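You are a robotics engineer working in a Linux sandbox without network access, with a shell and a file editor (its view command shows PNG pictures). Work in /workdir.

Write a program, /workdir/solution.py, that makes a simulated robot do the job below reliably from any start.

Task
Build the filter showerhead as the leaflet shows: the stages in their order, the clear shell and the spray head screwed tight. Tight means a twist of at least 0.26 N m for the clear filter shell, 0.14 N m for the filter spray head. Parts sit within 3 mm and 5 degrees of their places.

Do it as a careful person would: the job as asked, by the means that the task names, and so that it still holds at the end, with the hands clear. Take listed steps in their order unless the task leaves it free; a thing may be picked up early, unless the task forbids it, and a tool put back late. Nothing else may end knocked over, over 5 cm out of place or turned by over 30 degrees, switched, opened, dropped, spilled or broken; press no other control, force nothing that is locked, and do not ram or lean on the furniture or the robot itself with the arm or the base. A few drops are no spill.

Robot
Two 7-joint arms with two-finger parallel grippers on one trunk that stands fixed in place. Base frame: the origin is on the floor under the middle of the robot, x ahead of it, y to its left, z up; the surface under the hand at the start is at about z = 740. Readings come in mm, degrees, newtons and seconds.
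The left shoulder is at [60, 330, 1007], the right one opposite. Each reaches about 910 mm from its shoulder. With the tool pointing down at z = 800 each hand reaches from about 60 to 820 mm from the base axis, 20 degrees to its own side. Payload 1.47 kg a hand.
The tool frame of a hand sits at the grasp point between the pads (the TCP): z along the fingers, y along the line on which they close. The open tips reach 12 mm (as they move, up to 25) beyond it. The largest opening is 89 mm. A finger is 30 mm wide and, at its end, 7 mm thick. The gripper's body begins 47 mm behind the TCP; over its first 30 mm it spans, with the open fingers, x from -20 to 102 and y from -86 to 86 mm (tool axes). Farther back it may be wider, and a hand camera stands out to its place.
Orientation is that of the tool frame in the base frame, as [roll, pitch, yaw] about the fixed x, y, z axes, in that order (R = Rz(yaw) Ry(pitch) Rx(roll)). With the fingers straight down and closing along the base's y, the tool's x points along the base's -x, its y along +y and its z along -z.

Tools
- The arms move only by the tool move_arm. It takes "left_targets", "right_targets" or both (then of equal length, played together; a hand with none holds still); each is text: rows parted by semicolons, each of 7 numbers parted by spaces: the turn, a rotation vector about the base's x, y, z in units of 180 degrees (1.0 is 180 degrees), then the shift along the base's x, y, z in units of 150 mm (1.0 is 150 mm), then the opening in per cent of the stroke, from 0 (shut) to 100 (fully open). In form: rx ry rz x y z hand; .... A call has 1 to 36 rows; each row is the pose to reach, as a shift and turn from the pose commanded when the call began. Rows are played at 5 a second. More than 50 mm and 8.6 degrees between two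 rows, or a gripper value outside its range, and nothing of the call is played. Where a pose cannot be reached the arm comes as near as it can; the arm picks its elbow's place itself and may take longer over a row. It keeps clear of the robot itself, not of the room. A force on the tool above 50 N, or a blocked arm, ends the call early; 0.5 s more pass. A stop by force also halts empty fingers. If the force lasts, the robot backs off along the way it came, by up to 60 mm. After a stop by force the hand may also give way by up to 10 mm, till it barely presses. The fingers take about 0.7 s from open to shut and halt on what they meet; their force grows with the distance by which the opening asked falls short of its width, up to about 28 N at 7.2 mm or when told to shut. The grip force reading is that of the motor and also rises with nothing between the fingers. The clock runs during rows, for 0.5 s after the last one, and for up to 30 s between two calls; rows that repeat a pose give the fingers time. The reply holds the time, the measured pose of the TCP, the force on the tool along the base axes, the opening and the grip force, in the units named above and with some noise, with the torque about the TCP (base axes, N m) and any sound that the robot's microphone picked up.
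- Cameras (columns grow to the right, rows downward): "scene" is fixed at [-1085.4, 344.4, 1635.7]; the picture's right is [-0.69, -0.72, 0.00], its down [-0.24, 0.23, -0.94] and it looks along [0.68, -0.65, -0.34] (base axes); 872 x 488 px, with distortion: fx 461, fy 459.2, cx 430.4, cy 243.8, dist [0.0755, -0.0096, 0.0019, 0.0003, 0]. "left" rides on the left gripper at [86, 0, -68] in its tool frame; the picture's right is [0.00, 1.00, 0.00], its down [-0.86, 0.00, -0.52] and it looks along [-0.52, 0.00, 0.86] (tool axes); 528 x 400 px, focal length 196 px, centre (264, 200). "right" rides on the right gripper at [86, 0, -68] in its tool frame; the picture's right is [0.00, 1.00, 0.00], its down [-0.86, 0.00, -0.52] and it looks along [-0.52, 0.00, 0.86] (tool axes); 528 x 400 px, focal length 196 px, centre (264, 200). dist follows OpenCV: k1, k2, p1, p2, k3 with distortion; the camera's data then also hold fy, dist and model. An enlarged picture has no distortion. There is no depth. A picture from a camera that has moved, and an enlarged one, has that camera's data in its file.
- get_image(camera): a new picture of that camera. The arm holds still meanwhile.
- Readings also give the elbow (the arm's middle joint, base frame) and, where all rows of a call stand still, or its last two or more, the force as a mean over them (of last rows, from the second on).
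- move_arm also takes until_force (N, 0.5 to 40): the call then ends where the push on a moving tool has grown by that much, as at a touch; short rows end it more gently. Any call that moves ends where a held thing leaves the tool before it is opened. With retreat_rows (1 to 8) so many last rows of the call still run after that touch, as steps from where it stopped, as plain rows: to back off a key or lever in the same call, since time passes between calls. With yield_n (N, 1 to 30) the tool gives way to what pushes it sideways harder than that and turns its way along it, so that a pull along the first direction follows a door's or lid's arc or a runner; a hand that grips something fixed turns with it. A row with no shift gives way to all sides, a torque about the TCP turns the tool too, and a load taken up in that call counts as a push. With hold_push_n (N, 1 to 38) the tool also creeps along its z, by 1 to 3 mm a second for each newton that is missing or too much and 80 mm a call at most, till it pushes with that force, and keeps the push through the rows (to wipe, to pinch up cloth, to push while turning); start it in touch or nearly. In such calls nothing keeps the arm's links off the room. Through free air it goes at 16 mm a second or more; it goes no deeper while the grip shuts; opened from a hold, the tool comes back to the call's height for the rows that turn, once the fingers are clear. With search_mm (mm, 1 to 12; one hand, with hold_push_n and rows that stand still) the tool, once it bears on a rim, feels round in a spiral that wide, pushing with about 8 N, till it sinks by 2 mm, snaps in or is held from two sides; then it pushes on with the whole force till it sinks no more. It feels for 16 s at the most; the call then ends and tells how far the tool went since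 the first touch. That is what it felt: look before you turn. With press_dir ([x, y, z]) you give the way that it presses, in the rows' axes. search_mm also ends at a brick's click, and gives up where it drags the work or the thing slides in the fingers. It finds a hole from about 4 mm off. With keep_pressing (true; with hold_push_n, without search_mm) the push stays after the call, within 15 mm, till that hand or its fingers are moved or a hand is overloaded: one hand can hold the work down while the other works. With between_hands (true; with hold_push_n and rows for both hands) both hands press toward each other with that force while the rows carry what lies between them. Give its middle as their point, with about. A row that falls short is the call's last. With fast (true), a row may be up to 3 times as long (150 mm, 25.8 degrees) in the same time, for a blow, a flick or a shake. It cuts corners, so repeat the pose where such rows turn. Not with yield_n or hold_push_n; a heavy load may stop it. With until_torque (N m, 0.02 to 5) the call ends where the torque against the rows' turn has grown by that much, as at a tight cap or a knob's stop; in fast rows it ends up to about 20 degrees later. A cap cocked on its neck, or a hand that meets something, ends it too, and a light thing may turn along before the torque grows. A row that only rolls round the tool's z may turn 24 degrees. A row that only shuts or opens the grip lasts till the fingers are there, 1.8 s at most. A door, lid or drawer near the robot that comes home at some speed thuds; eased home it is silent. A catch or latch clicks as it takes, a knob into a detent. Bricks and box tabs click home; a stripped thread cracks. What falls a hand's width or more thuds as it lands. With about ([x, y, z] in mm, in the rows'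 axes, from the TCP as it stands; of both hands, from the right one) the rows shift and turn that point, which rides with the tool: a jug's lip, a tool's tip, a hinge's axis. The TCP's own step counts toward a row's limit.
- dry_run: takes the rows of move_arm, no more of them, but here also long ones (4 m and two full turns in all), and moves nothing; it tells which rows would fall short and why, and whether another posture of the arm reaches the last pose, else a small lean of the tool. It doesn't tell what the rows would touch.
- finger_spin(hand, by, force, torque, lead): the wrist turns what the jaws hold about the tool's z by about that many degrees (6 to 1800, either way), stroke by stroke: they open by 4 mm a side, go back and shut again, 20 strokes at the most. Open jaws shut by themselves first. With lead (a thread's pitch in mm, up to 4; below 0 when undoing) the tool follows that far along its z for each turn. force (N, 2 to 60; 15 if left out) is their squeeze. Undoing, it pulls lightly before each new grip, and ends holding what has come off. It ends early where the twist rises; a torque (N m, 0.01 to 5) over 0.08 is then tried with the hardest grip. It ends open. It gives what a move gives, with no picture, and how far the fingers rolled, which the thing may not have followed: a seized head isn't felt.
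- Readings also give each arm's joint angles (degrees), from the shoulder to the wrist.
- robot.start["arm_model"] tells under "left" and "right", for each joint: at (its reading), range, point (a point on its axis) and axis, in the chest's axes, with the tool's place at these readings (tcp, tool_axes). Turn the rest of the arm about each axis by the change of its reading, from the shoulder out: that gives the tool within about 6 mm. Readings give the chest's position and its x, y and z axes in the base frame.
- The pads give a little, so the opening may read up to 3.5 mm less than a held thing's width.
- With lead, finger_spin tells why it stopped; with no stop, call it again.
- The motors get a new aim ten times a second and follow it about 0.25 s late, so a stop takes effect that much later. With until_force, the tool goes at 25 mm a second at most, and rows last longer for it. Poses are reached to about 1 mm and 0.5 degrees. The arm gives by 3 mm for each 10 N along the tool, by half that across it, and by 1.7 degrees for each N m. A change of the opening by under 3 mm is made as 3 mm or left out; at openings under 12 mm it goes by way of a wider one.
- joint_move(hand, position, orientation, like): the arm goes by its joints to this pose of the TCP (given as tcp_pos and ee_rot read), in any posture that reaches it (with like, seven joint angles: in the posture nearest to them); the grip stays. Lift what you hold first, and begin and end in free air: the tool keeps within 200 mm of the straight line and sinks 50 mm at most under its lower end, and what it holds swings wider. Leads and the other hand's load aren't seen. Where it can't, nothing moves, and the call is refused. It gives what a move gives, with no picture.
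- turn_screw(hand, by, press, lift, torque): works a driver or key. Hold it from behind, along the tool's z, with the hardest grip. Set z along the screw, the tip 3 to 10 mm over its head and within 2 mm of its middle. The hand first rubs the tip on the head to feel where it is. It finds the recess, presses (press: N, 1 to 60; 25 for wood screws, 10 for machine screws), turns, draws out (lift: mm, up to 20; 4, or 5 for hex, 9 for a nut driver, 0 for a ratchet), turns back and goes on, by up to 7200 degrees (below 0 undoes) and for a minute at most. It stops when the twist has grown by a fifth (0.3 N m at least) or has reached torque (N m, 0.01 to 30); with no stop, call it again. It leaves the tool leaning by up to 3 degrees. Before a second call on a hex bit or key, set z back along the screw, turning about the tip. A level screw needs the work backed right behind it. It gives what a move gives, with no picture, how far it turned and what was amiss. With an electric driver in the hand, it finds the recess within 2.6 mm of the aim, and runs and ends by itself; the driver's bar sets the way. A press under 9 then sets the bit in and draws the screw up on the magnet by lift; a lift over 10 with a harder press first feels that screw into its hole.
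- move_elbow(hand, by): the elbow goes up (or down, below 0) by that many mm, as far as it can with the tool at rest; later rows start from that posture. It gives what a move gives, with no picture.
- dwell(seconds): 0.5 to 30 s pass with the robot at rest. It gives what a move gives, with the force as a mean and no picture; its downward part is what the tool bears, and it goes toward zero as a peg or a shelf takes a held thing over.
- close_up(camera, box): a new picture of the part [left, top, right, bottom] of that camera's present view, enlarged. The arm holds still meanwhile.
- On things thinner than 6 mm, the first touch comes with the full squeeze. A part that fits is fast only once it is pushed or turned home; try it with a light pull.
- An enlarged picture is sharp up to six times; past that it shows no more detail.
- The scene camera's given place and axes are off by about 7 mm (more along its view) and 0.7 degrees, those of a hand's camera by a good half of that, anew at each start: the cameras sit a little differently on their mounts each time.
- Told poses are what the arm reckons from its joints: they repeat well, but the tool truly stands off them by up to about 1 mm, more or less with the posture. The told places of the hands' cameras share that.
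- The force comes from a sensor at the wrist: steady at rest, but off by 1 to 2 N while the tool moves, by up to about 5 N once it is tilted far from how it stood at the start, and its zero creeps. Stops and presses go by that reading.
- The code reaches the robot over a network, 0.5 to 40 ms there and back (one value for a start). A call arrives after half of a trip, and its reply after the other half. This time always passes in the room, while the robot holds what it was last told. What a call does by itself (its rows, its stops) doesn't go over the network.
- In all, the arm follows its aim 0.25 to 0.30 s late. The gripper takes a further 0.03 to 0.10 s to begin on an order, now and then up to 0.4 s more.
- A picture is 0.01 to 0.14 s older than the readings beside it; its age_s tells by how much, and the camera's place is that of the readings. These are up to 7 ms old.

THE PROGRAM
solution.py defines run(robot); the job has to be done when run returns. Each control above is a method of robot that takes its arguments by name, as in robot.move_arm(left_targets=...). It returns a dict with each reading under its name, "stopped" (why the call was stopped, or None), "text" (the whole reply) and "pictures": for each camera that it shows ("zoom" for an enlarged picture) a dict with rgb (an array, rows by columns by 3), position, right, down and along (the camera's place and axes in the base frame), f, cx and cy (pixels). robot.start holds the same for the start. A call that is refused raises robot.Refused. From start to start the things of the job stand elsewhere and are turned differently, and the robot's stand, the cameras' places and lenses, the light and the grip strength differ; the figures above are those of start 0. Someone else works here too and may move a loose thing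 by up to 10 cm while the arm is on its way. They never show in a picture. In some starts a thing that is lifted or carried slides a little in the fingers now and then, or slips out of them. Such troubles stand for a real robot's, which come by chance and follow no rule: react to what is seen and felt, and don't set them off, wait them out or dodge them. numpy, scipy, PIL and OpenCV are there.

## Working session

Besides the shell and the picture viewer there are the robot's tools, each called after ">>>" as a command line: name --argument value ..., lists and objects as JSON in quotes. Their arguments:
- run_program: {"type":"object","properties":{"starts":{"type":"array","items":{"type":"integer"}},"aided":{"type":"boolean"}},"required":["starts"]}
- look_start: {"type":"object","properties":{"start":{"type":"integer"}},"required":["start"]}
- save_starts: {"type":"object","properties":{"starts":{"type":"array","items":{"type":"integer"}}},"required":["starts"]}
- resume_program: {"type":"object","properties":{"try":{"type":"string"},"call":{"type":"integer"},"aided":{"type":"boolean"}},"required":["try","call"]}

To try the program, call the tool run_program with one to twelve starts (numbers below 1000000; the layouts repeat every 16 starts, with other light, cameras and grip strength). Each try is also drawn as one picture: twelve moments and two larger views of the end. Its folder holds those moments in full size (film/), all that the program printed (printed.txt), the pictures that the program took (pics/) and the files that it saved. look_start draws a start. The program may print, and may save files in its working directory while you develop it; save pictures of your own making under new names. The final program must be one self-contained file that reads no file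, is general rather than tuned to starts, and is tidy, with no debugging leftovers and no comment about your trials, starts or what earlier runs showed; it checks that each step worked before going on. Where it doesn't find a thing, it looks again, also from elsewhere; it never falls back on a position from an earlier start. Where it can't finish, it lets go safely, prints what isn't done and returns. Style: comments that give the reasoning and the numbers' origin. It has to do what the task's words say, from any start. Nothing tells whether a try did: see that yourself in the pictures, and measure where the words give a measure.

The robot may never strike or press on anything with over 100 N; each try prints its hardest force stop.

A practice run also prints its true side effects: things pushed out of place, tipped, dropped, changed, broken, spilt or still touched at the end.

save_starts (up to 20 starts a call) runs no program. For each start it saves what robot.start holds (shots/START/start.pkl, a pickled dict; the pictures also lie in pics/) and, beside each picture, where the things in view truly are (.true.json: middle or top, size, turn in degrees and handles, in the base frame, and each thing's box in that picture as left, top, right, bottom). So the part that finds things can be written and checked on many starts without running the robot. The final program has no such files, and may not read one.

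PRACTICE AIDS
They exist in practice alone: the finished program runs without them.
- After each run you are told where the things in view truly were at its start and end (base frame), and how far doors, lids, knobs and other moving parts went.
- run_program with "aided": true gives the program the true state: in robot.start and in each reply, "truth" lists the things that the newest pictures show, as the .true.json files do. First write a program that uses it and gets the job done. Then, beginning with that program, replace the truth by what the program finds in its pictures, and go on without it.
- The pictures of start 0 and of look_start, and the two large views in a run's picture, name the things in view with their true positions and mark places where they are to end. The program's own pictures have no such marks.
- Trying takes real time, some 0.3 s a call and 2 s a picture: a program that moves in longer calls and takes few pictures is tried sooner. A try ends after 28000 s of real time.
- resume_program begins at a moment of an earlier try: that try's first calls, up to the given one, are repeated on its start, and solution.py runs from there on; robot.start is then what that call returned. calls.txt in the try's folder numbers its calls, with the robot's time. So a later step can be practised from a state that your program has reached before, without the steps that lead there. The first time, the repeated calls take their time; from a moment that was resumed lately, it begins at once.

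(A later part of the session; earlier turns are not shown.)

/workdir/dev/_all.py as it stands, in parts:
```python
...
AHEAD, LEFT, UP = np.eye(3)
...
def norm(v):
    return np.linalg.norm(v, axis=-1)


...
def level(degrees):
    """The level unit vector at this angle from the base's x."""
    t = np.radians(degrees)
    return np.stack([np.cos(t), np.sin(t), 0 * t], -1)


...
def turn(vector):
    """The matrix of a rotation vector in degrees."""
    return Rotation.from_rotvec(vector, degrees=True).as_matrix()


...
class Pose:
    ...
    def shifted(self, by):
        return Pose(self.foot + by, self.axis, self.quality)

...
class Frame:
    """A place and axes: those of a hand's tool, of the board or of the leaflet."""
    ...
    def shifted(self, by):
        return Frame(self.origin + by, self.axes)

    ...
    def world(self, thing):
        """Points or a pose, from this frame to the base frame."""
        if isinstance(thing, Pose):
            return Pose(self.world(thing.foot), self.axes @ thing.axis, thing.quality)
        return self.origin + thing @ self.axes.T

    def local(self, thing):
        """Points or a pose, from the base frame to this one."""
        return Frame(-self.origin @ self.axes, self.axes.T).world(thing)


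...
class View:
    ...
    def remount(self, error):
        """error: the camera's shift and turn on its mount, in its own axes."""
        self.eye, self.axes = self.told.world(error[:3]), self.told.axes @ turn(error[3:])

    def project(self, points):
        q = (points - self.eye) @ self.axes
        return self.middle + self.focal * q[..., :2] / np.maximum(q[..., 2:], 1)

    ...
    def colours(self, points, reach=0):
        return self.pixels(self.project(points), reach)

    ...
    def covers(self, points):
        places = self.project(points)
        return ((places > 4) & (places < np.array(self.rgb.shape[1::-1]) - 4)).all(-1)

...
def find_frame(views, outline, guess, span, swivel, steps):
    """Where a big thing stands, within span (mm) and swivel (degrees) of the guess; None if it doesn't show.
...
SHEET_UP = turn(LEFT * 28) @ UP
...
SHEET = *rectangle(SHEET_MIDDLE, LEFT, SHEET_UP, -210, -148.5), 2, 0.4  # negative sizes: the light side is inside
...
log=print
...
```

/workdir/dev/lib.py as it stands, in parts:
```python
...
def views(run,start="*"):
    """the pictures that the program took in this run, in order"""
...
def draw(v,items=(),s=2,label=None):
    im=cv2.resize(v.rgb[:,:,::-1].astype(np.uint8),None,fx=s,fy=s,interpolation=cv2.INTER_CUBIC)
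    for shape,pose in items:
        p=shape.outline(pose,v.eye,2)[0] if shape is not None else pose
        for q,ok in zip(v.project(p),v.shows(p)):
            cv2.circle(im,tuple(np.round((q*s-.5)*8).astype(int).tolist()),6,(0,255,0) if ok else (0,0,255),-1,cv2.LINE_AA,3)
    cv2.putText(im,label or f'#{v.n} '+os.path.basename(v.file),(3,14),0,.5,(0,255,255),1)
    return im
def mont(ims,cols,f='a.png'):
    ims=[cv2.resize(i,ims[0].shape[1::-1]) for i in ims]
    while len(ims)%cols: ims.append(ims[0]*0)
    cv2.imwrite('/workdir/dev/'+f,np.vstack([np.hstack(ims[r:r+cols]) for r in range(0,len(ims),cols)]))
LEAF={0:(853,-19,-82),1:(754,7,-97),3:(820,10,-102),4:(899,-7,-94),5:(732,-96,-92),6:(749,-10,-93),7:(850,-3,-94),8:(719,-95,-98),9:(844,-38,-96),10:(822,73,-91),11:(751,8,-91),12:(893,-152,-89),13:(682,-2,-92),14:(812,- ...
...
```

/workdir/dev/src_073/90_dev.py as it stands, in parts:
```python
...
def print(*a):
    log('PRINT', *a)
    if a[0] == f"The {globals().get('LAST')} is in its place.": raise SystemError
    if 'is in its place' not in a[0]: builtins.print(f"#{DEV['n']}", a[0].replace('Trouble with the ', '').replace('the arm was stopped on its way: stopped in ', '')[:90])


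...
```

```bash
cd /workdir/dev; cat src/55_bench.py; cat t42.py
```

```text
# ------------------------------------------------------- moving and looking

HOVER = 70  # mm over a grip at which the fingertips clear every part
# Lookouts over each half of the board: the camera's shift ahead and outward, and the radius in view.
LOOKOUTS = ((0, 250, 250), (-100, 190, 300), (40, 340, 450), (-60, 280, 450))
# Winding, lean, distance and the target's place in the picture; the last ones stand in for those that fail.
CALIBRATION_VIEWS = ((90, -30, 400, 0, 0), (20, 0, 260, 0, 0), (90, 10, 270, 0, -35), (135, -20, 280, 35, 0),
                     (135, -20, 280, -35, 0), (180, -10, 400, 0, -20), (250, 0, 260, 0, 0), (170, -25, 260, 0, 0),
                     (210, 15, 270, 0, -30), (290, 10, 280, 0, -10), (140, -35, 330, 0, 0), (45, -15, 300, 0, 0),
                     (0, 10, 290, 0, -20), (110, -35, 270, 0, 10))


class Bench:
    """Both arms, and what they know of the table. One arm works at a time."""

    def __init__(self, robot):
        self.arms = Arm(robot, "left"), Arm(robot, "right")
        self.table, self.parts = None, []

    # -- moving

    def route(self, arm, goal):
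        """Straight up, across and straight down to the goal, as low as leaves 15 mm to spare.
        Empty where the arm can't reach that high."""
        relief, points, way = Relief(self.table), arm.cloud(), [arm.hand] + arm.way(arm.hand, goal)
        steps = [[start] + arm.way(start, end, 10) for start, end in zip(way, way[1:])]
        needed = [max(max(-relief.headroom(hand.world(points), 15), 15 - relief.headroom(hand.world(points), 2))
                      for hand in step) for step in steps]
        for first, last in sorted(itertools.product(range(0, 200, 10), repeat=2), key=sum):
            lifts = np.linspace(first, last, len(way))
            across = [hand.shifted(UP * lift) for hand, lift in zip(way, lifts)]
            if (np.minimum(lifts[1:], lifts[:-1]) >= needed).all() and arm.strain(*across[:0:-2]) < np.inf:
                # A repeated pose keeps the lagging arm from cutting the corner.
                return (arm.way(arm.hand, across[0], 15) + across[not first:]
                        + (across[-1:] * 2 + arm.way(across[-1], goal, 15) if last else []))
        return []

    def travel(self, arm, goal):
        if arm.joints[5] < 0 or not arm.follow(self.route(arm, goal)):
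            # A flipped wrist or a drifted elbow is set right well away from the work, and the way begun from there.
            rest = self.rest(arm)
            arm.shift(UP * np.clip(rest.origin[2] - arm.hand.origin[2], 0, 200))
            if not arm.follow(arm.way(arm.hand, rest)):
                arm.shift(rest.origin - arm.hand.origin)
            arm.swing_to(rest)
            if not arm.follow(self.route(arm, goal)):
                arm.missed.append(goal)
                raise Failure("the arm doesn't reach its aim")

    def rest(self, arm):
        return Frame([REST[0], arm.sign * REST[1], self.table.board.origin[2] + 320], tool(arm.sign * 60))

    def park(self, arm):
        rest = self.rest(arm)
        if norm(arm.hand.origin - rest.origin) > 20:
            self.travel(arm, rest)
            if abs(arm.posture(rest) - arm.joints).max() > 30:  # rows let the elbow drift
                arm.swing_to(rest)

    def by_turn(self):
        """The arm that is at work, then the other."""
        return sorted(self.arms, key=lambda arm: arm is not self.arm)

    def use(self, arm):
        self.arm = arm
        self.park(self.by_turn()[1])
        return arm

    def vantage(self, points, candidates):
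        """Goes to the first of these hands that is free and whose camera has the points in sight.
        Tells whether there was one."""
        arm, relief = self.arm, Relief(self.table)
        for hand in candidates:
            eye, q = hand.world(CAMERA.origin), CAMERA.local(hand.local(points))
            seen = (abs(q[:, :2]) < 0.9 * q[:, 2:]).all(1) & ~behind_hand(hand, arm.opening, eye, points)
            for part, pose in [*self.table.loose.items()] + ([(arm.part, hand.world(arm.hold))] if arm.part else []):
                seen &= ~part.shape.hides(pose, points, eye)
            if seen.mean() > 0.9 and relief.headroom(hand.world(arm.cloud()), 15) > 0 and arm.strain(hand) < np.inf:
                if self.route(arm, hand):
                    self.travel(arm, hand)
                    return True
        return False

    # -- getting to know the place

    def prepare(self):
        self.find_board()
        table = self.table
        next(self.leaflet_views())  # for now only so that the arms keep clear of it
        sockets, filled = zip(*(self.calibrate(self.use(arm)) for arm in self.arms))
        shared = np.mean(sockets, 0)
        for arm, socket in zip(self.arms, sockets):
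            arm.offset, arm.hand = socket - shared, arm.hand.shifted(shared - socket)
        table.board = table.board.shifted(shared - table.board.world(SOCKET))
        readings = (read_leaflet(view, table.leaflet) for view in self.leaflet_views())
        self.parts = kit(next(order for order in readings if order))
        if any(filled):
            table.built = self.parts[:1]

    def lookout(self, arm, middle, ahead, outward):
        """The camera looks straight down from 440 mm over the board, higher than the leaflet stands."""
        axes = tool(arm.sign * 90, -28)
        eye = np.minimum(middle, [520, np.inf, np.inf]) + [ahead, arm.sign * outward, 440]
        return Frame(eye - axes @ CAMERA.origin, axes)

    def find_board(self):
        """Anywhere on the table (z = 740) that both arms reach."""
        guess = Frame([480, 0, 740 - TABLE_TOP], np.eye(3))
        for ahead, outward, _ in LOOKOUTS:
            for arm in self.arms:
                arm.swing_to(self.lookout(arm, guess.origin, ahead, outward))
            views = [arm.look() for arm in self.arms]
            board = find_frame(views, BORDER, guess, 240, 15, (10,))
            if board:
                self.table = Table(board)
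                return
        raise Failure("the work board isn't in sight")

    def leaflet_views(self):
        """Pictures of the leaflet behind the board, from one place after another.
        Each is aimed at where the last one showed it."""
        table = self.table
        for distance, arm in itertools.product((480, 430, 530), self.by_turn()):
            guess = table.leaflet or table.board.shifted([220, 0, TABLE_TOP])
            middle = guess.world(SHEET_MIDDLE)
            self.use(arm)
            if self.vantage(middle[None], [viewpoint(middle, tool(0, 25), distance, 0, -12)]):
                view = arm.look(middle, 240 if table.leaflet else 300)
                leaflet = find_frame([view], SHEET, guess, 140, 25, (10, 3.3, 1.1))
                if leaflet:
                    table.leaflet = leaflet
                    yield view
        raise Failure("the leaflet can't be read")

    def calibrate(self, arm):
        """Finds how the camera sits on its mount, from views of the socket (or of the base, should
        that stand in it already) from all sides. Returns where this arm reckons the socket to be,
        and whether the base is in it."""
        guess, yaw = self.table.board.world(SOCKET), bearing(self.table.board.axes[:, 0])
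        seen, filled = [], 0
        for winding, lean, *place in CALIBRATION_VIEWS:
            if len(seen) < 8 and self.vantage(guess[None], [viewpoint(guess, tool(arm.sign * winding, lean), *place)]):
                view = arm.look(guess + UP * 10, 55)
                socket = find_socket(view, guess, yaw, 20)
                if socket is None:
                    poses = [Pose(guess - UP * (SOCKET[2] + z)) for z in (-10, -5, 0, 5, 10)]
                    pose = fit(BASE, [view], search(BASE, view, poses, grid(20, 1))[0], (10, 10, 10), 0.5)
                    log('   base in socket?', pose)  #DEV
                    if pose.quality > 0.6:
                        socket, filled = pose.at(SOCKET[2]), filled + 1
                if socket is not None:
                    seen.append((view, (socket - view.eye) @ view.axes))
        if len(seen) < 5:
            raise Failure("the board's socket isn't in sight")

        def errors(unknowns):
            rows = [unknowns[:3] / 5, unknowns[3:6] / 0.5]  # the mount's stated errors, in mm and degrees
            for view, point in seen:
                view.remount(unknowns[:6])
                error = (unknowns[6:] - view.eye) @ view.axes - point
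                # A view tells the direction to 0.25 mm, the distance about seven times worse.
                rows.append((error - 0.85 * unit(point) * (error @ unit(point))) / 0.25)
            return np.concatenate(rows)

        solution = least_squares(errors, np.r_[np.zeros(6), guess], loss="soft_l1").x
        log('CAL', arm.side, len(seen), solution, norm(errors(solution)[6:].reshape(-1, 3)) / 4)  #DEV
        arm.mount_error = solution[:6]
        return solution[6:], filled > len(seen) / 2

    # -- finding things

    def overlook(self, ahead, outward, radius):
        """Each arm's picture of its half of the table. Notes where the board is by now,
        and forgets the parts that no longer lie where they did."""
        table = self.table
        for arm in self.by_turn():
            self.travel(arm, self.lookout(arm, table.board.origin, ahead, outward))
        views = {arm: arm.look(table.board.world(LEFT * arm.sign * 170), radius) for arm in self.arms}
        board = (find_frame(views.values(), BORDER, table.board, 12, 2, (3, 1))
                 or find_frame(views.values(), BORDER, table.board, 120, 20, (10, 3, 1)) or table.board)
        error = board.world(SOCKET) - table.board.world(SOCKET)  # up to 4 mm from this high; more is a true shift
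        table.board = board.shifted(-error * (norm(error) < 4))
        for arm, view in views.items():
            arm.brown = view.brown = table.brown(view)
        table.loose = {part: pose for part, pose in table.loose.items()
                       if table.under(part) or any(table.still_there(part, view) for view in views.values())}
        return views

    def survey(self, wanted):
        """Looks where the loose parts are by now, from more lookouts while a wanted part is missing."""
        table, tried = self.table, collections.defaultdict(list)
        for lookout in LOOKOUTS:
            views = self.overlook(*lookout)
            # The pale parts are told apart best in this order: the most marked pattern first, cotton last.
            parts = sorted(self.parts, key=lambda part: [HEAD, SCREEN, SHELL, BASE, part.shape].index(part.shape))
            patches = collections.defaultdict(list)
            for toppled, part in itertools.product((False, True), parts):
                known = table.loose[part].quality if part in table.loose else 0
                if part not in (*table.built, self.arm.part) and known < SURE + 0.1:
                    # A single picture is trusted less where a toppled part is concerned, which can lie in many ways.
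                    tilts, needed = (part.tilts[1:], SURE + 0.2) if toppled else (part.tilts[:1], SURE - 0.05)
                    patches[part] += self.identify(part, views, tilts, max(known, needed))
            for part in wanted:
                patches[part].sort(key=lambda rough: -rough.quality)
                points = [rough.at(part.shape.height / 2) for rough in patches[part]]
                points = [point for point in points if all(norm(point - other) > 30 for other in tried[part])]
                if points and part not in table.loose:
                    tried[part].append(points[0])
                    self.look_round(part, points[0])
            if all(part in table.loose for part in wanted):
                return

    def seek(self, part):
        self.survey([part])
        if part not in self.table.loose:
            raise Failure(f"the {part.name} isn't in sight")

    def identify(self, part, views, tilts, best_fit):
        """Takes a close look at the patches that might be the part, and notes the best if it beats best_fit.
        Returns their rough poses."""
        table, best_patch = self.table, 0
        patches = [(rough, arm) for arm in views for tilt in tilts for rough in table.spot(part, views[arm], tilt)]
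        for rough, arm in sorted(patches, key=lambda patch: -patch[0].quality)[:6]:
            if rough.quality < best_patch - 0.15:
                break
            view = arm.look(rough.at(part.shape.height / 2), 70)
            pose = table.examine(part, view, rough)
            pose.quality -= 0.1 * sum(norm(other.foot - pose.foot) < 8 for other in table.refuted[part])
            log('   candidate', part.name, rough, '->', pose, versus(part, pose))  #DEV
            if pose.quality > best_fit and part.looks_right(view, pose):
                table.loose[part], best_patch, best_fit = pose, rough.quality, pose.quality
        return [rough for rough, _ in patches]

    def look_round(self, part, point):
        """Seeks a part that may lean on something near the point, in pictures from three sides."""
        table, views = self.table, []
        arm = self.use(self.arms[int(point[1] < 0)])
        hands = [viewpoint(point, tool(arm.sign * winding, lean), distance)
                 for distance in (320, 400) for lean in (0, -20) for winding in range(0, 300, 20)]
        while len(views) < 3 and self.vantage(point[None], hands):
            views.append(arm.look(point, 45 + max(part.shape.radius, part.shape.height / 2)).among(table.things(part)))
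            hands = [hand for hand in hands if angle(hand.world(CAMERA.origin) - point, views[-1].eye - point) > 36]
        pose = find_freely(part.shape, views, point, 30) if len(views) > 1 else Pose(point)
        log('ROUND', part.name, pose, versus(part, pose))  #DEV
        if pose.quality > SURE and any(part.looks_right(view, pose) for view in views):
            table.loose[part] = pose

    def inspect(self, part):
        """The exact pose of a loose part that the hand is over."""
        arm, table = self.arm, self.table
        view = arm.look_at(part.shape, table.loose[part])
        pose = table.examine(part, view, table.loose[part])
        log('INSPECT', part.name, table.loose[part], '->', pose, versus(part, pose))  #DEV
        if pose.quality < SURE:
            table.refuted[part].append(table.loose.pop(part))
            raise Failure("it isn't where it was")
        table.loose[part] = pose
        return pose, view

    def locate_stack(self, over):
        """Looks exactly where the next part has to go: from as near to this hand as the view is free,
        because the arm's small errors change with its posture."""
        arm, table = self.arm, self.table
        socket, seat = table.board.world(SOCKET), table.seat(self.parts[0])
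        radius, heights = (25, np.linspace(30, table.top() - seat.foot[2], 5)) if table.built else (18, SOCKET[2:])
        points = np.concatenate([seat.at(height) + level(np.arange(0, 360, 30)) * radius for height in heights])
        middle = points.mean(0)
        for winding in (0, 60, -60):
            near = [] if winding else [over.shifted(by) for by in sorted(grid(160, 20), key=norm)]
            places = (0, -25), (0, -34), (35, 0), (-35, 0)  # in the picture, past what the hand holds
            upright = [viewpoint(middle, tool(arm.sign * (arm.winding(over) + winding + by), lean), 280, *place)
                       for by in (0, 40, -40) for lean in (-25, 0) for place in places]
            if not self.vantage(points, near + upright):
                continue
            view = arm.look(middle, 12 + norm(points - middle).max())
            if table.built:
                drift = table.drift(view, {arm.part: arm.hand.world(arm.hold)})
            else:
                found = find_socket(view, socket, bearing(table.board.axes[:, 0]), 6)
                drift = None if found is None else found - socket
                log('LOCATE socket', socket, found)  #DEV
            if drift is not None:
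                table.board = table.board.shifted(drift * [1, 1, 0])
                return
        raise Failure("the work isn't where it was")

    def check_hold(self):
        """Looks how the part sits in the fingers: it may have slid along the pads or pivoted between them."""
        arm, shape = self.arm, self.arm.part.shape
        expected, (x, y, z) = arm.hand.world(arm.hold), arm.hand.axes.T
        view = arm.look_at(shape, expected, 18)
        pivot = expected.at(np.clip((arm.hand.origin - expected.foot) @ expected.axis, 0, shape.height))
        slid = search(shape, view, [expected.turned(y * by, pivot) for by in range(-21, 22, 3)], grid(10, 1, x, z))
        unmoved = fit(shape, [view], expected, (1, 1, 1), 1.5)
        fits = [unmoved] + [fit(shape, [view], pose, (3, 3, 3), 3) for pose in slid[:4]]
        # One view hardly tells a tilt from a shift along the line of sight, so the smaller change is preferred.
        pose = max(fits, key=lambda p: p.quality + 0.08 * (p is unmoved) - 0.01 * angle(p.axis, expected.axis))
        log('HOLD', arm.part.name, expected, '->', pose, versus(arm.part, pose), '|', *fits)  #DEV
        if pose.quality < 0.8 * SURE:
            raise Failure(f"the {arm.part.name} doesn't sit in the fingers as it should")
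        arm.hold = arm.hand.local(pose)
        return view

    def seen_on_stack(self, part):
        """How the part sits on what is built, seen from low down where heights show well; None if it isn't there."""
        arm, table, seat = self.arm, self.table, self.table.seat(part)
        highest = table.top() - seat.foot[2] + 2
        middle, rim = seat.at(part.shape.height / 2), level(np.arange(0, 360, 20)) * part.shape.radius
        first, size, views = arm.winding(arm.hand), part.shape.radius + 14 + (highest + part.shape.height) / 3, []
        for winding in first + np.array([0, 180, 90, 270]):
            if self.vantage(middle + rim, (viewpoint(middle, tool(arm.sign * (winding + by), lean), 240)
                                           for lean in (15, 0) for by in (0, -25, 25))):
                views.append(arm.look(middle + UP * highest / 3, size))
                pose = table.on_stack(part, views)
                if pose or len(views) == 3:
                    return pose
        return None

from lib import *
for s in range(200,212):
    V=views(73,s); v=[v for v in V if v.n==7][0]; L=Frame(*V[5].info['leaflet']); late=[w for w in V if w.side==v.side][-1]
    v.remount(late.info['mount']); B=Frame(*late.info['board'])
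    t=LEAF.get(s%16); print(s, L.origin, t and np.array(t[:2])-96.5*level(t[2]+90)[:2], t and t[2]+90)
    F=find_frame([v],SHEET,L.shifted(UP*(B.origin[2]-748)),140,25,(10,3.3,1.1)); read_leaflet(v,F)
    arms=[Arm(Fake(s%16),a) for a in ('left','right')]
    print('   strain',[round(a.strain(viewpoint(G.world(SHEET_MIDDLE),tool(0,25),d,0,-12)),0).__float__() for G in (B.shifted([220,0,-8]),F) for a in arms for d in (480,430,530)])
```

```bash
cd /workdir/dev; sed -n 175,414p src/20_view.py; cat lib.py
```

```text
    def on_level(self, place, height):
        """The point at this height that shows at a place in the picture."""
        ray = self.axes @ np.r_[(place - self.middle) / self.focal, 1]
        return self.eye + ray * (height - self.eye[2]) / min(ray[2], -0.05)

    def covers(self, points):
        places = self.project(points)
        return ((places > 4) & (places < np.array(self.rgb.shape[1::-1]) - 4)).all(-1)

    def unhidden(self, points):
        """Which points aren't behind one of the things."""
        seen = np.ones(points.shape[:-1], bool)
        for part, pose in self.things:
            passing = norm(np.cross(pose.at(part.shape.height / 2) - self.eye, unit(points - self.eye)))
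            if (passing < 70).any():  # no part reaches farther from its middle
                seen &= ~part.shape.hides(pose, points, self.eye)
        return seen

    def shows(self, points):
        """Which points are inside the picture, and neither behind the camera's own hand nor behind a thing."""
        return self.covers(points) & ~behind_hand(self.hand, self.opening, self.eye, points) & self.unhidden(points)

    def silhouette(self, shape, pose):
        """1 in the pixels that the part would fill, 0 in the others."""
        points = shape.cloud(pose, 1.5)
        columns, rows = self.project(points[self.covers(points) & self.unhidden(points)]).astype(int).T
        mask = np.zeros(self.rgb.shape[:2], np.uint8)
        mask[rows, columns] = 1
        return cv2.morphologyEx(mask, cv2.MORPH_CLOSE, disc(1 + 1.5 / self.grain(pose.foot)))

    def outline(self, shape, pose, step):
        """Points and tangents of those of the part's edges that the picture should show."""
        points, tangents = shape.outline(pose, self.eye, step)
        seen = self.shows(points)
        return points[seen], tangents[seen]

    def clearness(self, shape, pose, shifts, blur):
        """How clearly the part's outline shows, give or take blur (mm), at each shift of the pose."""
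        points, tangents = self.outline(shape, pose, max(shape.radius / 10, blur))
        if len(points) <= 10:
            return np.full(len(shifts), -1.0)
        across, places = unit(np.cross(tangents, points - self.eye)), points + shifts[:, None]
        # Speckles differ in all directions, an edge only across itself.
        return (self.contrast(places, across * blur) - 0.5 * self.contrast(places, tangents * blur)).mean(1)

    def contrast(self, points, across):
        """0 to 1: how clearly the colour changes between points - across and points + across.
        Dividing by the root of the brightness evens out the sensor's grain."""
        a, b = self.colours(points + across), self.colours(points - across)
        step = norm(a - b) / np.sqrt((a + b).mean(-1) / 2 + 10)
        return step / (step + 1.5)

    def edges(self, points, tangents, reach):
        """Seeks the edge within reach (mm) of each point of an outline. Returns the directions
        across the outline, how far along them the edge lies, and a weight for its clearness."""
        across = unit(np.cross(tangents, points - self.eye))
        places = self.project(points)
        along = unit(self.project(points + tangents * 0.01) - places)
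        normal = along[:, ::-1] * [-1, 1]
        scale = ((self.project(points + across * 0.01) - places) * normal).sum(1) * 100
        width = int(np.ceil(reach * np.median(abs(scale)))) + 3
        k = np.arange(-width, width + 1)
        line = places[:, None] + normal[:, None] * k[:, None]
        colours = sum(self.pixels(line + along[:, None] * j) for j in range(-2, 3)) / 5
        slope = norm(gaussian_filter1d(colours, 1.0, axis=1, order=1))
        clear = slope / np.sqrt(gaussian_filter1d(colours.mean(2), 3, axis=1) + 10)
        peak = np.pad((slope[:, 1:-1] >= slope[:, :-2]) & (slope[:, 1:-1] > slope[:, 2:]), ((0, 0), (1, 1)))
        merit = peak * clear / (clear + 0.5) * np.exp(-(k / scale[:, None] / reach) ** 2)
        i, j = np.arange(len(points)), np.clip(merit.argmax(1), 1, 2 * width - 1)
        a, b, c = slope[i, j - 1], slope[i, j], slope[i, j + 1]
        found = merit.max(1) > 0
        offsets = found * (k[j] + 0.5 * (a - c) / np.minimum(a - 2 * b + c, -1e-6)) / scale
        return across, offsets, found * clear[i, j] ** 2 / (clear[i, j] ** 2 + 0.25 ** 2)


def clearest(poses):
    return max(poses, key=lambda pose: pose.quality)


def ranked(poses, shifts, merits):
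    found = [Pose(pose.foot + shifts[merit.argmax()], pose.axis, merit.max()) for pose, merit in zip(poses, merits)]
    return sorted(found, key=lambda pose: -pose.quality)


def search(shape, view, poses, shifts, blur=0.8):
    """Each pose at that of the shifts where its outline shows most clearly, the clearest first."""
    return ranked(poses, shifts, [view.clearness(shape, pose, shifts, blur) for pose in poses])


def triangulate(shape, views, poses, span, blur):
    """As search, for shifts up to span in all three directions and for several pictures together."""
    shifts, merits = cube(span, blur), 0
    for view in views:  # only the part of a shift that lies across the line of sight shows
        across = basis(unit(poses[0].at(shape.height / 2) - view.eye))[:, :2]
        cells, index = np.unique(np.round(shifts @ across / blur), axis=0, return_inverse=True)
        seen = np.array([view.clearness(shape, pose, cells @ across.T * blur, blur) for pose in poses])
        merits = merits + seen[:, index.ravel()]
    return ranked(poses, shifts, merits)


def fit(shape, views, pose, slack, tilt):
    """Moves the pose till the part's outline lies on the pictures' edges. slack (mm along the base's axes)
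    and tilt (degrees) say how far off the given pose may be.
    The result's quality is the share of the outline that lies on an edge."""
    start, middle, grain = pose, shape.height / 2, max(view.grain(pose.foot) for view in views)
    stiffness = 1 / np.r_[slack, [tilt] * 3]
    for reach in np.maximum([2.0, 1.4, 1.0, 0.7, 0.5, 0.5], 2.5 * grain):
        outlines = [view.outline(shape, pose, min(1.2, shape.radius / 12)) for view in views]
        if min(len(points) for points, _ in outlines) < 20:
            return Pose(pose.foot, pose.axis)
        points, across, offsets, weights = joined((outline[0], *view.edges(*outline, reach))
                                                  for view, outline in zip(views, outlines))
        slopes = np.c_[across, np.radians(np.cross(points - pose.at(middle), across))]
        moved = np.r_[pose.at(middle) - start.at(middle), swing(start.axis, pose.axis)]
        change = np.zeros(6)
        for _ in range(5):  # Cauchy weights: edges of shadows and neighbours lose their pull
            w = weights / (1 + ((offsets - slopes @ change) / (reach / 4)) ** 2) / 0.6 ** 2
            change = np.linalg.solve(slopes.T * w @ slopes + np.diag(stiffness ** 2),
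                                     slopes.T * w @ offsets - stiffness ** 2 * moved)
        axis = turn(change[3:]) @ pose.axis
        on_edge = abs(offsets - slopes @ change) < max(0.25, 0.8 * grain)
        pose = Pose(pose.at(middle) + change[:3] - axis * middle, axis, (weights * on_edge).mean())
    return pose


def find_freely(shape, views, point, span):
    """The pose of a part that may lean any way, with its middle within span (mm) of the point.
    It takes pictures from several sides. The search goes from coarse to fine."""
    middle, blur, steepest = shape.height / 2, np.clip(shape.radius / 6, 2.5, 5), 90 if shape.reversible else 180
    step = np.degrees(2.5 * blur / max(middle, shape.radius))  # one of the tried outlines then lies within about blur
    axes = [axis for tilt in np.linspace(0, steepest, int(steepest / step) + 2) for axis in attitudes(tilt, step)]
    poses = triangulate(shape, views, [Pose(point - axis * middle, axis) for axis in axes], span, blur)
    fits = []
    for pose in poses[:6]:
        for share in (0.5, 0.25):
            tilts = grid(step * share, step * share, *basis(pose.axis).T[:2])
            near = [pose.turned(by, pose.at(middle)) for by in tilts]
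            pose = triangulate(shape, views, near, 3.01 * blur * share, blur * share)[0]
        fits.append(fit(shape, views, pose, (3, 3, 3), 4))
    log('   free', *fits)  #DEV
    return clearest(fits)


def find_frame(views, outline, guess, span, swivel, steps):
    """Where a big thing stands, within span (mm) and swivel (degrees) of the guess; None if it doesn't show.
    outline: points of its edge in its own frame, the directions to the edge's lighter side, the colour channel
    in which that side is lighter, and the share of it that has to show. steps: those of the search, coarse to fine."""
    points, normals, channel, share = outline
    for step in steps:
        shifts, best = grid(span, step), None
        turns = int(np.ceil(np.radians(swivel) * norm(points).max() / step))
        for yaw in np.linspace(-swivel, swivel, 2 * turns + 1):
            frame, rise, seen = guess.turned(UP * yaw, guess.origin), [], []
            for view in views:
                light, dark = (frame.world(points + normals * by) + shifts[:, None] for by in (2, -max(step, 2)))
                reach = 0.7 * step / view.grain(guess.origin)  # a thin light line mustn't fall between two steps
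                seen.append(view.covers(light))
                rise.append(np.log((view.colours(light, reach) + 8) / (view.colours(dark) + 8))[..., channel])
            rise, seen = np.hstack(rise), np.hstack(seen)
            merit = (np.tanh(2 * rise) * seen).sum(1)
            i = merit.argmax()
            if best is None or merit[i] > best[0]:
                best = merit[i], frame.shifted(shifts[i]), rise[i][seen[i]]
        guess, span, swivel = best[1], 1.6 * step, 2 * swivel / turns
    log('   frame', guess.origin, round(bearing(guess.axes[:, 0]), 2), len(best[2]), (best[2] > 0.15).mean().round(2))  #DEV
    return guess if (best[2] > 0.15).sum() > share * max(len(best[2]), len(points)) else None


def rectangle(middle, u, v, half_u, half_v):
    """Points along a rectangle's sides, short of the corners, and their outward normals."""
    t = np.linspace(-0.9, 0.9, 16)[:, None]
    sides = [(way * a * half_a + t * b * half_b, way * a + 0 * t) for way in (1, -1)
             for a, b, half_a, half_b in ((u, v, half_u, half_v), (v, u, half_v, half_u))]
    points, normals = joined(sides)
    return middle + points, normals


def hexagon(yaw, flats, count=10):
    """Points along a level hexagon's sides (a corner lies at yaw), and their outward normals."""
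    normals = np.repeat(level(yaw + 30 + 60 * np.arange(6)), count, 0)
    along = np.tile(np.linspace(-0.23, 0.23, count) * flats, 6)[:, None]
    return normals * flats / 2 + np.cross(UP, normals) * along, normals


def find_socket(view, guess, yaw, span):
    """The middle of the empty socket's rim, sought within span of guess; None where it doesn't show.
    Its size in the picture tells how far away it is."""
    points, normals = hexagon(yaw, SOCKET_FLATS, 6)
    places = guess + grid(span, 0.6)
    outside, inside = (np.log(view.colours(places[:, None] + points + normals * way).mean(2) + 10)
                       for way in (0.9, -0.9))
    middle, flats = places[np.clip(outside - inside, -0.2, 0.2).mean(1).argmax()], SOCKET_FLATS
    for reach in np.maximum([1.2, 0.8, 0.5], 2 * view.grain(middle)):
        points, normals = hexagon(yaw, flats)
        across, offsets, weights = view.edges(middle + points, np.cross(UP, normals), reach)
        slopes = np.c_[across[:, :2], np.radians(np.cross(points, across)[:, 2]), (across * normals).sum(1) / 2]
        change = np.zeros(4)
        for _ in range(5):
            w = weights / (1 + ((offsets - slopes @ change) / (reach / 5)) ** 2)
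            change = np.linalg.solve(slopes.T * w @ slopes + 1e-3 * np.eye(4), slopes.T * w @ offsets)
        middle, yaw, flats = middle + [*change[:2], 0], yaw + change[2], flats + change[3]
    on_edge = (abs(offsets - slopes @ change) < reach / 3) & (weights > 0.3) & view.shows(middle + points)
    return view.eye + (middle - view.eye) * SOCKET_FLATS / flats if on_edge.mean() > 0.7 else None


def trace_seal(seal, sights, seat):
    """The pose of the seal round the base. sights: views, each with how far off it shows the base.
    Each tells how high the red band runs on the side that faces it; it takes two for a full quality."""
    heights, rows = np.arange(-5, 24, 0.25), [np.zeros(4)]
    for view, drift in sights:
        red = view.likeness(seal)
        for spoke in level(bearing(view.eye - seat.foot) + np.arange(-50, 51, 10)) * 27.1:
            points = seat.at(heights[:, None] + 2) + spoke + drift
            band = view.shows(points).all() and red[tuple(view.project(points).astype(int).T[::-1])]
            if np.sum(band) > 8:
                rows.append([*spoke[:2], 1, heights @ band / band.sum()])
    *slope, height = np.linalg.lstsq(np.array(rows)[:, :3], np.array(rows)[:, 3], rcond=None)[0]
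    drift = sum(drift for _, drift in sights) / max(len(sights), 1)
    return Pose(seat.at(height) + drift * np.array([1, 1, 0]), UP - [*slope, 0], (len(rows) - 3) / 20)


def wrong_way_round(view, restrictor):
    """Whether the picture belies this pose of the restrictor. Its outline is the same either way round,
    but only its top has holes; they are half as bright as the green between them."""
    end = restrictor if (view.eye - restrictor.foot) @ restrictor.axis > 0 else restrictor.reversed(RESTRICTOR.height)
    face, points = Frame(end.at(RESTRICTOR.height), basis(end.axis)), grid(4, 0.2)
    darkest, usual = np.percentile(view.colours(face.world(points[norm(points) < 4]))[:, 1], [8, 50])
    return angle(view.eye - face.origin, end.axis) < 72 and (darkest < 0.78 * usual) != (end is restrictor)


def find_flat(view, base):
    """The direction that a flat of the base's hexagonal foot faces. The flange hides the foot,
    but the six rows of holes in the tube stand over its flats."""
    directions = level(90 + np.arange(-48, 48, 0.5)) @ basis(base.axis, view.eye - base.foot).T
    points = base.at(np.arange(50, 108, 0.25)[:, None])[:, None] + directions * 6
    brightness = tint(view.colours(points))[view.covers(points).all(1), :, 2]
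    holes = np.maximum(gaussian_filter1d(brightness, 10, axis=0) - brightness, 0).mean(0)
    return directions[30:-30][gaussian_filter1d(holes, 14)[30:-30].argmax()]


import pickle,json,glob,os,sys
_src=''.join(''.join(l for l in open(f) if 'trace(' not in l) for f in sorted(glob.glob('/workdir/dev/src/[1-8]*.py')))
open('/workdir/dev/_all.py','w').write(_src+'\nlog=print\nversus=lambda *a:""\n')
from _all import *
from util import load,proj,ortho
np.set_printoptions(suppress=True, precision=2, linewidth=200)
class Fake:
    def __init__(s,n): s.start=pickle.load(open(f'/workdir/shots/{n}/start.pkl','rb'))
def truth(n):
    T={}
    for m,c in [(m,c) for m in (n%16+16,n%16,n) for c in ('scene','left','right')]:
        for t in json.load(open(f'/workdir/shots/{m}/pics/000_{c}.true.json'))['things']:
            k=t['name'].split(); k=k[0] if k[-1]=='stage' else k[-1]
            if k=='board' and t['centre'][2]<700: continue
            if k=='screen': T.setdefault('screens',{})[t['centre'][1]>-40]=t
            else: T[k]=t
    for i,(c,t) in enumerate(sorted(T.pop('screens').items(),key=lambda q:-q[0])): T[f'screen{i}']=t
    return T
class _A: pass
def views(run,start="*"):
    """the pictures that the program took in this run, in order"""
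    d=glob.glob(f'/workdir/runs/{run:03d}_start{start}')[0]
    V=pickle.load(open(d+'/views.pkl','rb'))
    fs=sorted([f for f in glob.glob(d+'/pics/*.png')],key=lambda f:int(os.path.basename(f).split('_')[0]))[-len(V):]
    out=[]
    for f,v in zip(fs,V):
        a=_A(); a.hand=Frame(*v['hand'][:2]); a.opening=v['hand'][2]; a.offset=v.get('offset',np.zeros(3)); a.mount_error=v['mount']; a.side=v['side']; a.brown=v.get('brown')
        w=View(load(f),a); w.file=f; w.n=v['n']; w.side=v['side']; w.info=v; out.append(w)
    return out
def draw(v,items=(),s=2,label=None):
    im=cv2.resize(v.rgb[:,:,::-1].astype(np.uint8),None,fx=s,fy=s,interpolation=cv2.INTER_CUBIC)
    for shape,pose in items:
        p=shape.outline(pose,v.eye,2)[0] if shape is not None else pose
        for q,ok in zip(v.project(p),v.shows(p)):
            cv2.circle(im,tuple(np.round((q*s-.5)*8).astype(int).tolist()),6,(0,255,0) if ok else (0,0,255),-1,cv2.LINE_AA,3)
    cv2.putText(im,label or f'#{v.n} '+os.path.basename(v.file),(3,14),0,.5,(0,255,255),1)
    return im
def mont(ims,cols,f='a.png'):
    ims=[cv2.resize(i,ims[0].shape[1::-1]) for i in ims]
    while len(ims)%cols: ims.append(ims[0]*0)
    cv2.imwrite('/workdir/dev/'+f,np.vstack([np.hstack(ims[r:r+cols]) for r in range(0,len(ims),cols)]))
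LEAF={0:(853,-19,-82),1:(754,7,-97),3:(820,10,-102),4:(899,-7,-94),5:(732,-96,-92),6:(749,-10,-93),7:(850,-3,-94),8:(719,-95,-98),9:(844,-38,-96),10:(822,73,-91),11:(751,8,-91),12:(893,-152,-89),13:(682,-2,-92),14:(812,-107,-82),15:(695,13,-84)}
def data(n): return views(35 if n<4 else 36,n)
def cdata(n):
    V=data(n); M=pickle.load(open('/workdir/dev/mounts.pkl','rb'))
    for v in V: v.remount(M[n,v.side])
    return V
K=kit(['cotton','copper','carbon','mineral']); KN={p.name:p for p in K}
def table_of(v):
    i=v.info; t=Table(Frame(*i['board'])); t.leaflet=Frame(*i['leaflet']); t.built=K[:i['built']]; t.loose={KN[k]:Pose(*p) for k,p in i['loose'].items()}; return t
```

```bash
cd /workdir/dev; OMP_NUM_THREADS=1 python t42.py 2>&1 | cut -c1-200; cat > t43.py <<'E'
from lib import *
ims=[]
for s in (201,210,204,202):
    V=views(73,s); v=[v for v in V if v.n==7][0]; L=Frame(*V[5].info['leaflet']); late=[w for w in V if w.side==v.side][-1]
    v.remount(late.info['mount']); B=Frame(*late.info['board'])
    F=find_frame([v],SHEET,L.shifted(UP*(B.origin[2]-748)),140,25,(10,3.3,1.1))
    ims.append(draw(v,[(None,F.world(SHEET[0]))],s=1.4))
mont(ims,2)
E
python t43.py
```

```text
200 [623.4 -82.2 740. ] [623.44 -81.57] -8
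   frame [625.7  -83.3  740.71] -7.64 64 0.69
   panels 0.04 ('cotton', 'copper', 'carbon', 'mineral') [0.02 0.79 0.93 0.71] [0.08 0.03 0.66 0.74] [0.04 0.7  0.01 0.61] [0.17 0.92 0.66 0.04]
   strain [0.0, 0.0, 0.0, 0.0, 0.0, 0.0, 0.0, 0.0, 0.0, 0.0, 0.0, 0.0]
201 [764.3 -21.1 740. ] [748.03 -27.91] -6
   frame [767.5  -23.3  739.89] -6.63 57 0.58
   panels 0.17 ('cotton', 'copper', 'carbon', 'mineral') [0.03 0.8  0.94 0.72] [0.08 0.02 0.7  0.8 ] [0.03 0.71 0.06 0.6 ] [0.13 0.98 0.92 0.17]
   strain [4.0, 5.0, 3.0, 0.0, 0.0, 0.0, 0.0, 1.0, 0.0, 4.0, 5.0, 3.0]
202 [723.4  76.7 740. ] [725.51  74.68] -1
   frame [726.8   73.4  739.57] -0.52 64 0.7
   panels 0.03 ('cotton', 'copper', 'carbon', 'mineral') [0.01 0.8  0.93 0.71] [0.07 0.01 0.72 0.79] [0.01 0.7  0.02 0.61] [0.1  0.91 0.63 0.03]
   strain [2.0, 3.0, 1.0, 0.0, 0.0, 0.0, 4.0, 5.0, 3.0, 0.0, 0.0, 0.0]
203 [656.7   1.1 740. ] [654.51   9.68] -1
   frame [655.6    7.8  739.44] -0.35 64 0.7
   panels 0.04 ('cotton', 'copper', 'carbon', 'mineral') [0.02 0.79 0.92 0.71] [0.07 0.01 0.67 0.79] [0.02 0.7  0.02 0.6 ] [0.07 0.89 0.62 0.04]
   strain [0.0, 0.0, 0.0, 0.0, 0.0, 0.0, 0.0, 0.0, 0.0, 0.0, 0.0, 0.0]
204 [ 800.  -156.6  740. ] [ 796.51 -153.68] 1
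   frame [ 798.9  -154.4   740.43] 0.87 62 0.71
   panels 0.05 ('cotton', 'copper', 'carbon', 'mineral') [0.01 0.79 0.91 0.7 ] [0.08 0.01 0.67 0.76] [0.04 0.71 0.05 0.6 ] [0.08 0.93 0.67 0.01]
   strain [inf, inf, inf, 9.0, 10.0, 8.0, inf, inf, inf, 17.0, 18.0, 16.0]
205 [595.6   5.5 740. ] [585.56   1.37] -2
   frame [586.7   1.  739.8] -1.39 64 0.67
   panels 0.03 ('cotton', 'copper', 'carbon', 'mineral') [0.02 0.79 0.91 0.7 ] [0.06 0.03 0.63 0.77] [0.03 0.7  0.02 0.61] [0.11 0.93 0.61 0.03]
   strain [0.0, 0.0, 0.0, 0.0, 0.0, 0.0, 0.0, 0.0, 0.0, 0.0, 0.0, 0.0]
206 [ 718.9 -121.1  740. ] [ 716.44 -120.43] 8
   frame [ 720.   -122.2   739.36] 7.95 64 0.62
   panels 0.03 ('cotton', 'copper', 'carbon', 'mineral') [0.02 0.8  0.93 0.71] [0.08 0.02 0.68 0.77] [0.02 0.7  0.02 0.62] [0.1  0.89 0.66 0.03]
   strain [0.0, 0.0, 0.0, 0.0, 1.0, 0.0, inf, 17.0, inf, 8.0, 9.0, 7.0]
207 [587.8   2.2 740. ] [599.03   2.91] 6
   frame [601.2    3.3  739.72] 5.9 64 0.73
   panels 0.03 ('cotton', 'copper', 'carbon', 'mineral') [0.01 0.82 0.95 0.72] [0.06 0.01 0.64 0.77] [0.01 0.71 0.03 0.6 ] [0.11 0.96 0.67 0.02]
   strain [0.0, 0.0, 0.0, 0.0, 0.0, 0.0, 0.0, 0.0, 0.0, 0.0, 0.0, 0.0]
208 [767.8 -31.1 740. ] [757.44 -32.43] 8
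   frame [760.   -34.4  739.34] 8.3 64 0.72
   panels 0.03 ('cotton', 'copper', 'carbon', 'mineral') [0.01 0.81 0.95 0.72] [0.09 0.02 0.7  0.81] [0.01 0.7  0.03 0.61] [0.12 0.94 0.74 0.03]
   strain [inf, inf, inf, 8.0, 9.0, 7.0, 0.0, 1.0, 0.0, 3.0, 4.0, 1.0]
209 [667.8  16.6 740. ] [658.22  18.76] -7
   frame [661.2   16.6  738.96] -5.9 64 0.66
   panels 0.03 ('cotton', 'copper', 'carbon', 'mineral') [0.01 0.83 0.97 0.72] [0.07 0.01 0.7  0.75] [0.12 0.7  0.02 0.61] [0.15 0.82 0.54 0.03]
   strain [0.0, 0.0, 0.0, 0.0, 0.0, 0.0, 0.0, 0.0, 0.0, 0.0, 0.0, 0.0]
210 [ 773.4 -171.1  740. ] None None
   frame [ 766.8  -174.4   739.65] -8.3 64 0.69
   panels 0.02 ('cotton', 'copper', 'carbon', 'mineral') [0.01 0.83 0.97 0.73] [0.06 0.01 0.64 0.76] [0.02 0.7  0.02 0.61] [0.1  0.92 0.67 0.02]
   strain [inf, inf, inf, 14.0, 14.0, 13.0, inf, inf, inf, inf, inf, inf]
211 [732.2  32.2 740. ] [725.61  30.06] -12
   frame [727.8   30.   740.26] -11.81 64 0.69
   panels 0.04 ('cotton', 'copper', 'carbon', 'mineral') [0.01 0.84 0.99 0.73] [0.05 0.02 0.65 0.78] [0.07 0.71 0.04 0.6 ] [0.15 0.98 0.69 0.02]
   strain [0.0, 0.0, 0.0, 0.0, 0.0, 0.0, 0.0, 0.0, 0.0, 0.0, 0.0, 0.0]
   frame [767.5  -23.3  739.89] -6.63 57 0.58
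   frame [ 766.8  -174.4   739.65] -8.3 64 0.69
   frame [ 798.9  -154.4   740.43] 0.87 62 0.71
   frame [726.8   73.4  739.57] -0.52 64 0.7
```

View /workdir/dev/a.png

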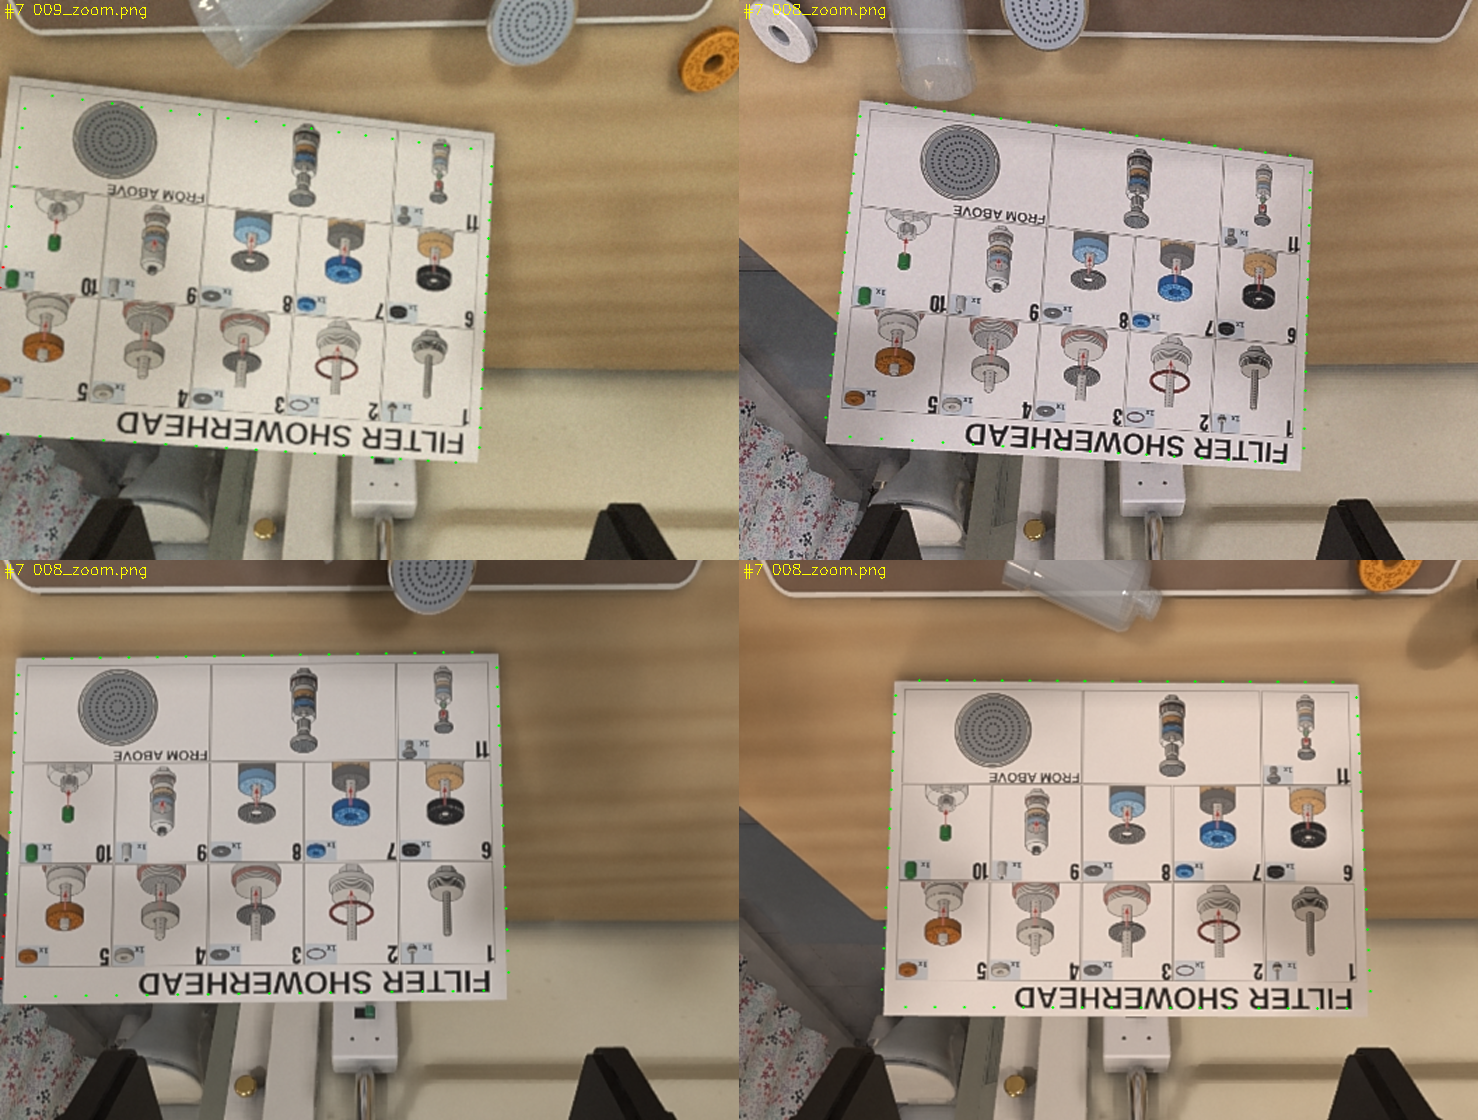

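```bash
cd /workdir/dev; cat > t44.py <<'E'
from lib import *
import _all; _all.log=lambda *a:None
# corners of the sheet by line fits on edges, then solve geometry
res=[]
data_=[]
for s in range(200,212):
    if s==201: continue
    V=views(73,s); v=[v for v in V if v.n==7][0]; L=Frame(*V[5].info['leaflet']); late=[w for w in V if w.side==v.side][-1]
    v.remount(late.info['mount']); B=Frame(*late.info['board'])
    F=find_frame([v],SHEET,L.shifted(UP*(B.origin[2]-748)),140,25,(10,3.3,1.1))
    pts=[]
    for name,(a,b,n) in dict(low=(LEFT*190,-LEFT*190,-SHEET_UP),top=(LEFT*190+SHEET_UP*303,-LEFT*190+SHEET_UP*303,SHEET_UP),l=(LEFT*210+SHEET_UP*10,LEFT*210+SHEET_UP*290,LEFT),r=(-LEFT*210+SHEET_UP*10,-LEFT*210+SHEET_UP*290,-LEFT)).items():
        k=np.arange(-5,5,.1); P=np.linspace(a,b,40)[:,None]+n*k[:,None]
        c=np.log(v.colours(F.world(P))+8); g=norm(gaussian_filter1d(c,6,axis=1,order=1))
        j=g.argmax(1); ok=v.covers(F.world(P)).all(1)&(j>3)&(j<96)
        pts.append(v.project(F.world(P[np.arange(40),j]))[ok])
    data_.append((v,F,pts,s))
    def err(x):
        G=Frame(F.origin+[x[0],x[1],0],turn(UP*x[2])@F.axes); up=turn(LEFT*x[3])@UP; nrm=np.cross(LEFT,up); out=[]
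        for i,p in enumerate(pts):
            ray=np.c_[(p-v.middle)/v.focal,np.ones(len(p))]@v.axes.T@G.axes; e=G.local(v.eye)
            q=e-ray*((e@nrm)/(ray@nrm))[:,None]
            out.append([q@up,q@up-x[4],q[:,1]-x[5],q[:,1]+x[5]][i])
        return np.concatenate(out)
    r=least_squares(err,[0,0,0,28,297,210],loss='soft_l1',f_scale=.3)
    t=LEAF.get(s%16)
    print(s,r.x,np.median(abs(r.fun)).round(2),[len(p) for p in pts], t and (F.origin[:2]+r.x[:2]-t[:2])@level(t[2]+90)[:2])
E
OMP_NUM_THREADS=1 python t44.py; grep -A12 -i leaflet /workdir/shots/0/pics/000_scene.true.json | head -40
```

```text
200 [  0.29   0.59  -0.21  29.96 303.69 212.32] 0.2 [40, 40, 40, 40] -93.81117271337551
202 [  1.2    0.48  -0.08  29.98 304.16 212.63] 0.19 [40, 40, 40, 40] -93.9999152500344
203 [  0.67   0.54  -0.05  30.03 303.77 212.46] 0.16 [40, 40, 40, 40] -94.72531962128372
204 [  0.4   -0.17  -0.38  30.19 304.16 212.57] 0.15 [40, 40, 40, 17] -93.7314553496309
205 [  0.36   0.51  -0.42  30.11 304.1  212.74] 0.17 [40, 40, 40, 40] -95.00373954940088
206 [  0.44  -1.15  -0.25  29.97 304.46 213.16] 0.23 [40, 40, 40, 40] -92.94568384161686
207 [  0.69   0.08  -0.17  29.9  304.16 212.7 ] 0.16 [40, 40, 40, 40] -93.60442507420646
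208 [ -0.86  -0.13   0.05  30.06 303.22 211.94] 0.14 [40, 40, 40, 40] -95.11307178489957
209 [  2.03   1.55  -0.71  29.68 304.09 212.74] 0.22 [40, 40, 40, 40] -91.45559066401691
210 [  0.38   0.81  -0.15  29.98 304.06 212.46] 0.2 [40, 40, 40, 40] None
211 [ -0.23   0.1    0.09  30.15 303.64 212.24] 0.19 [40, 40, 40, 40] -94.59294202086724
```

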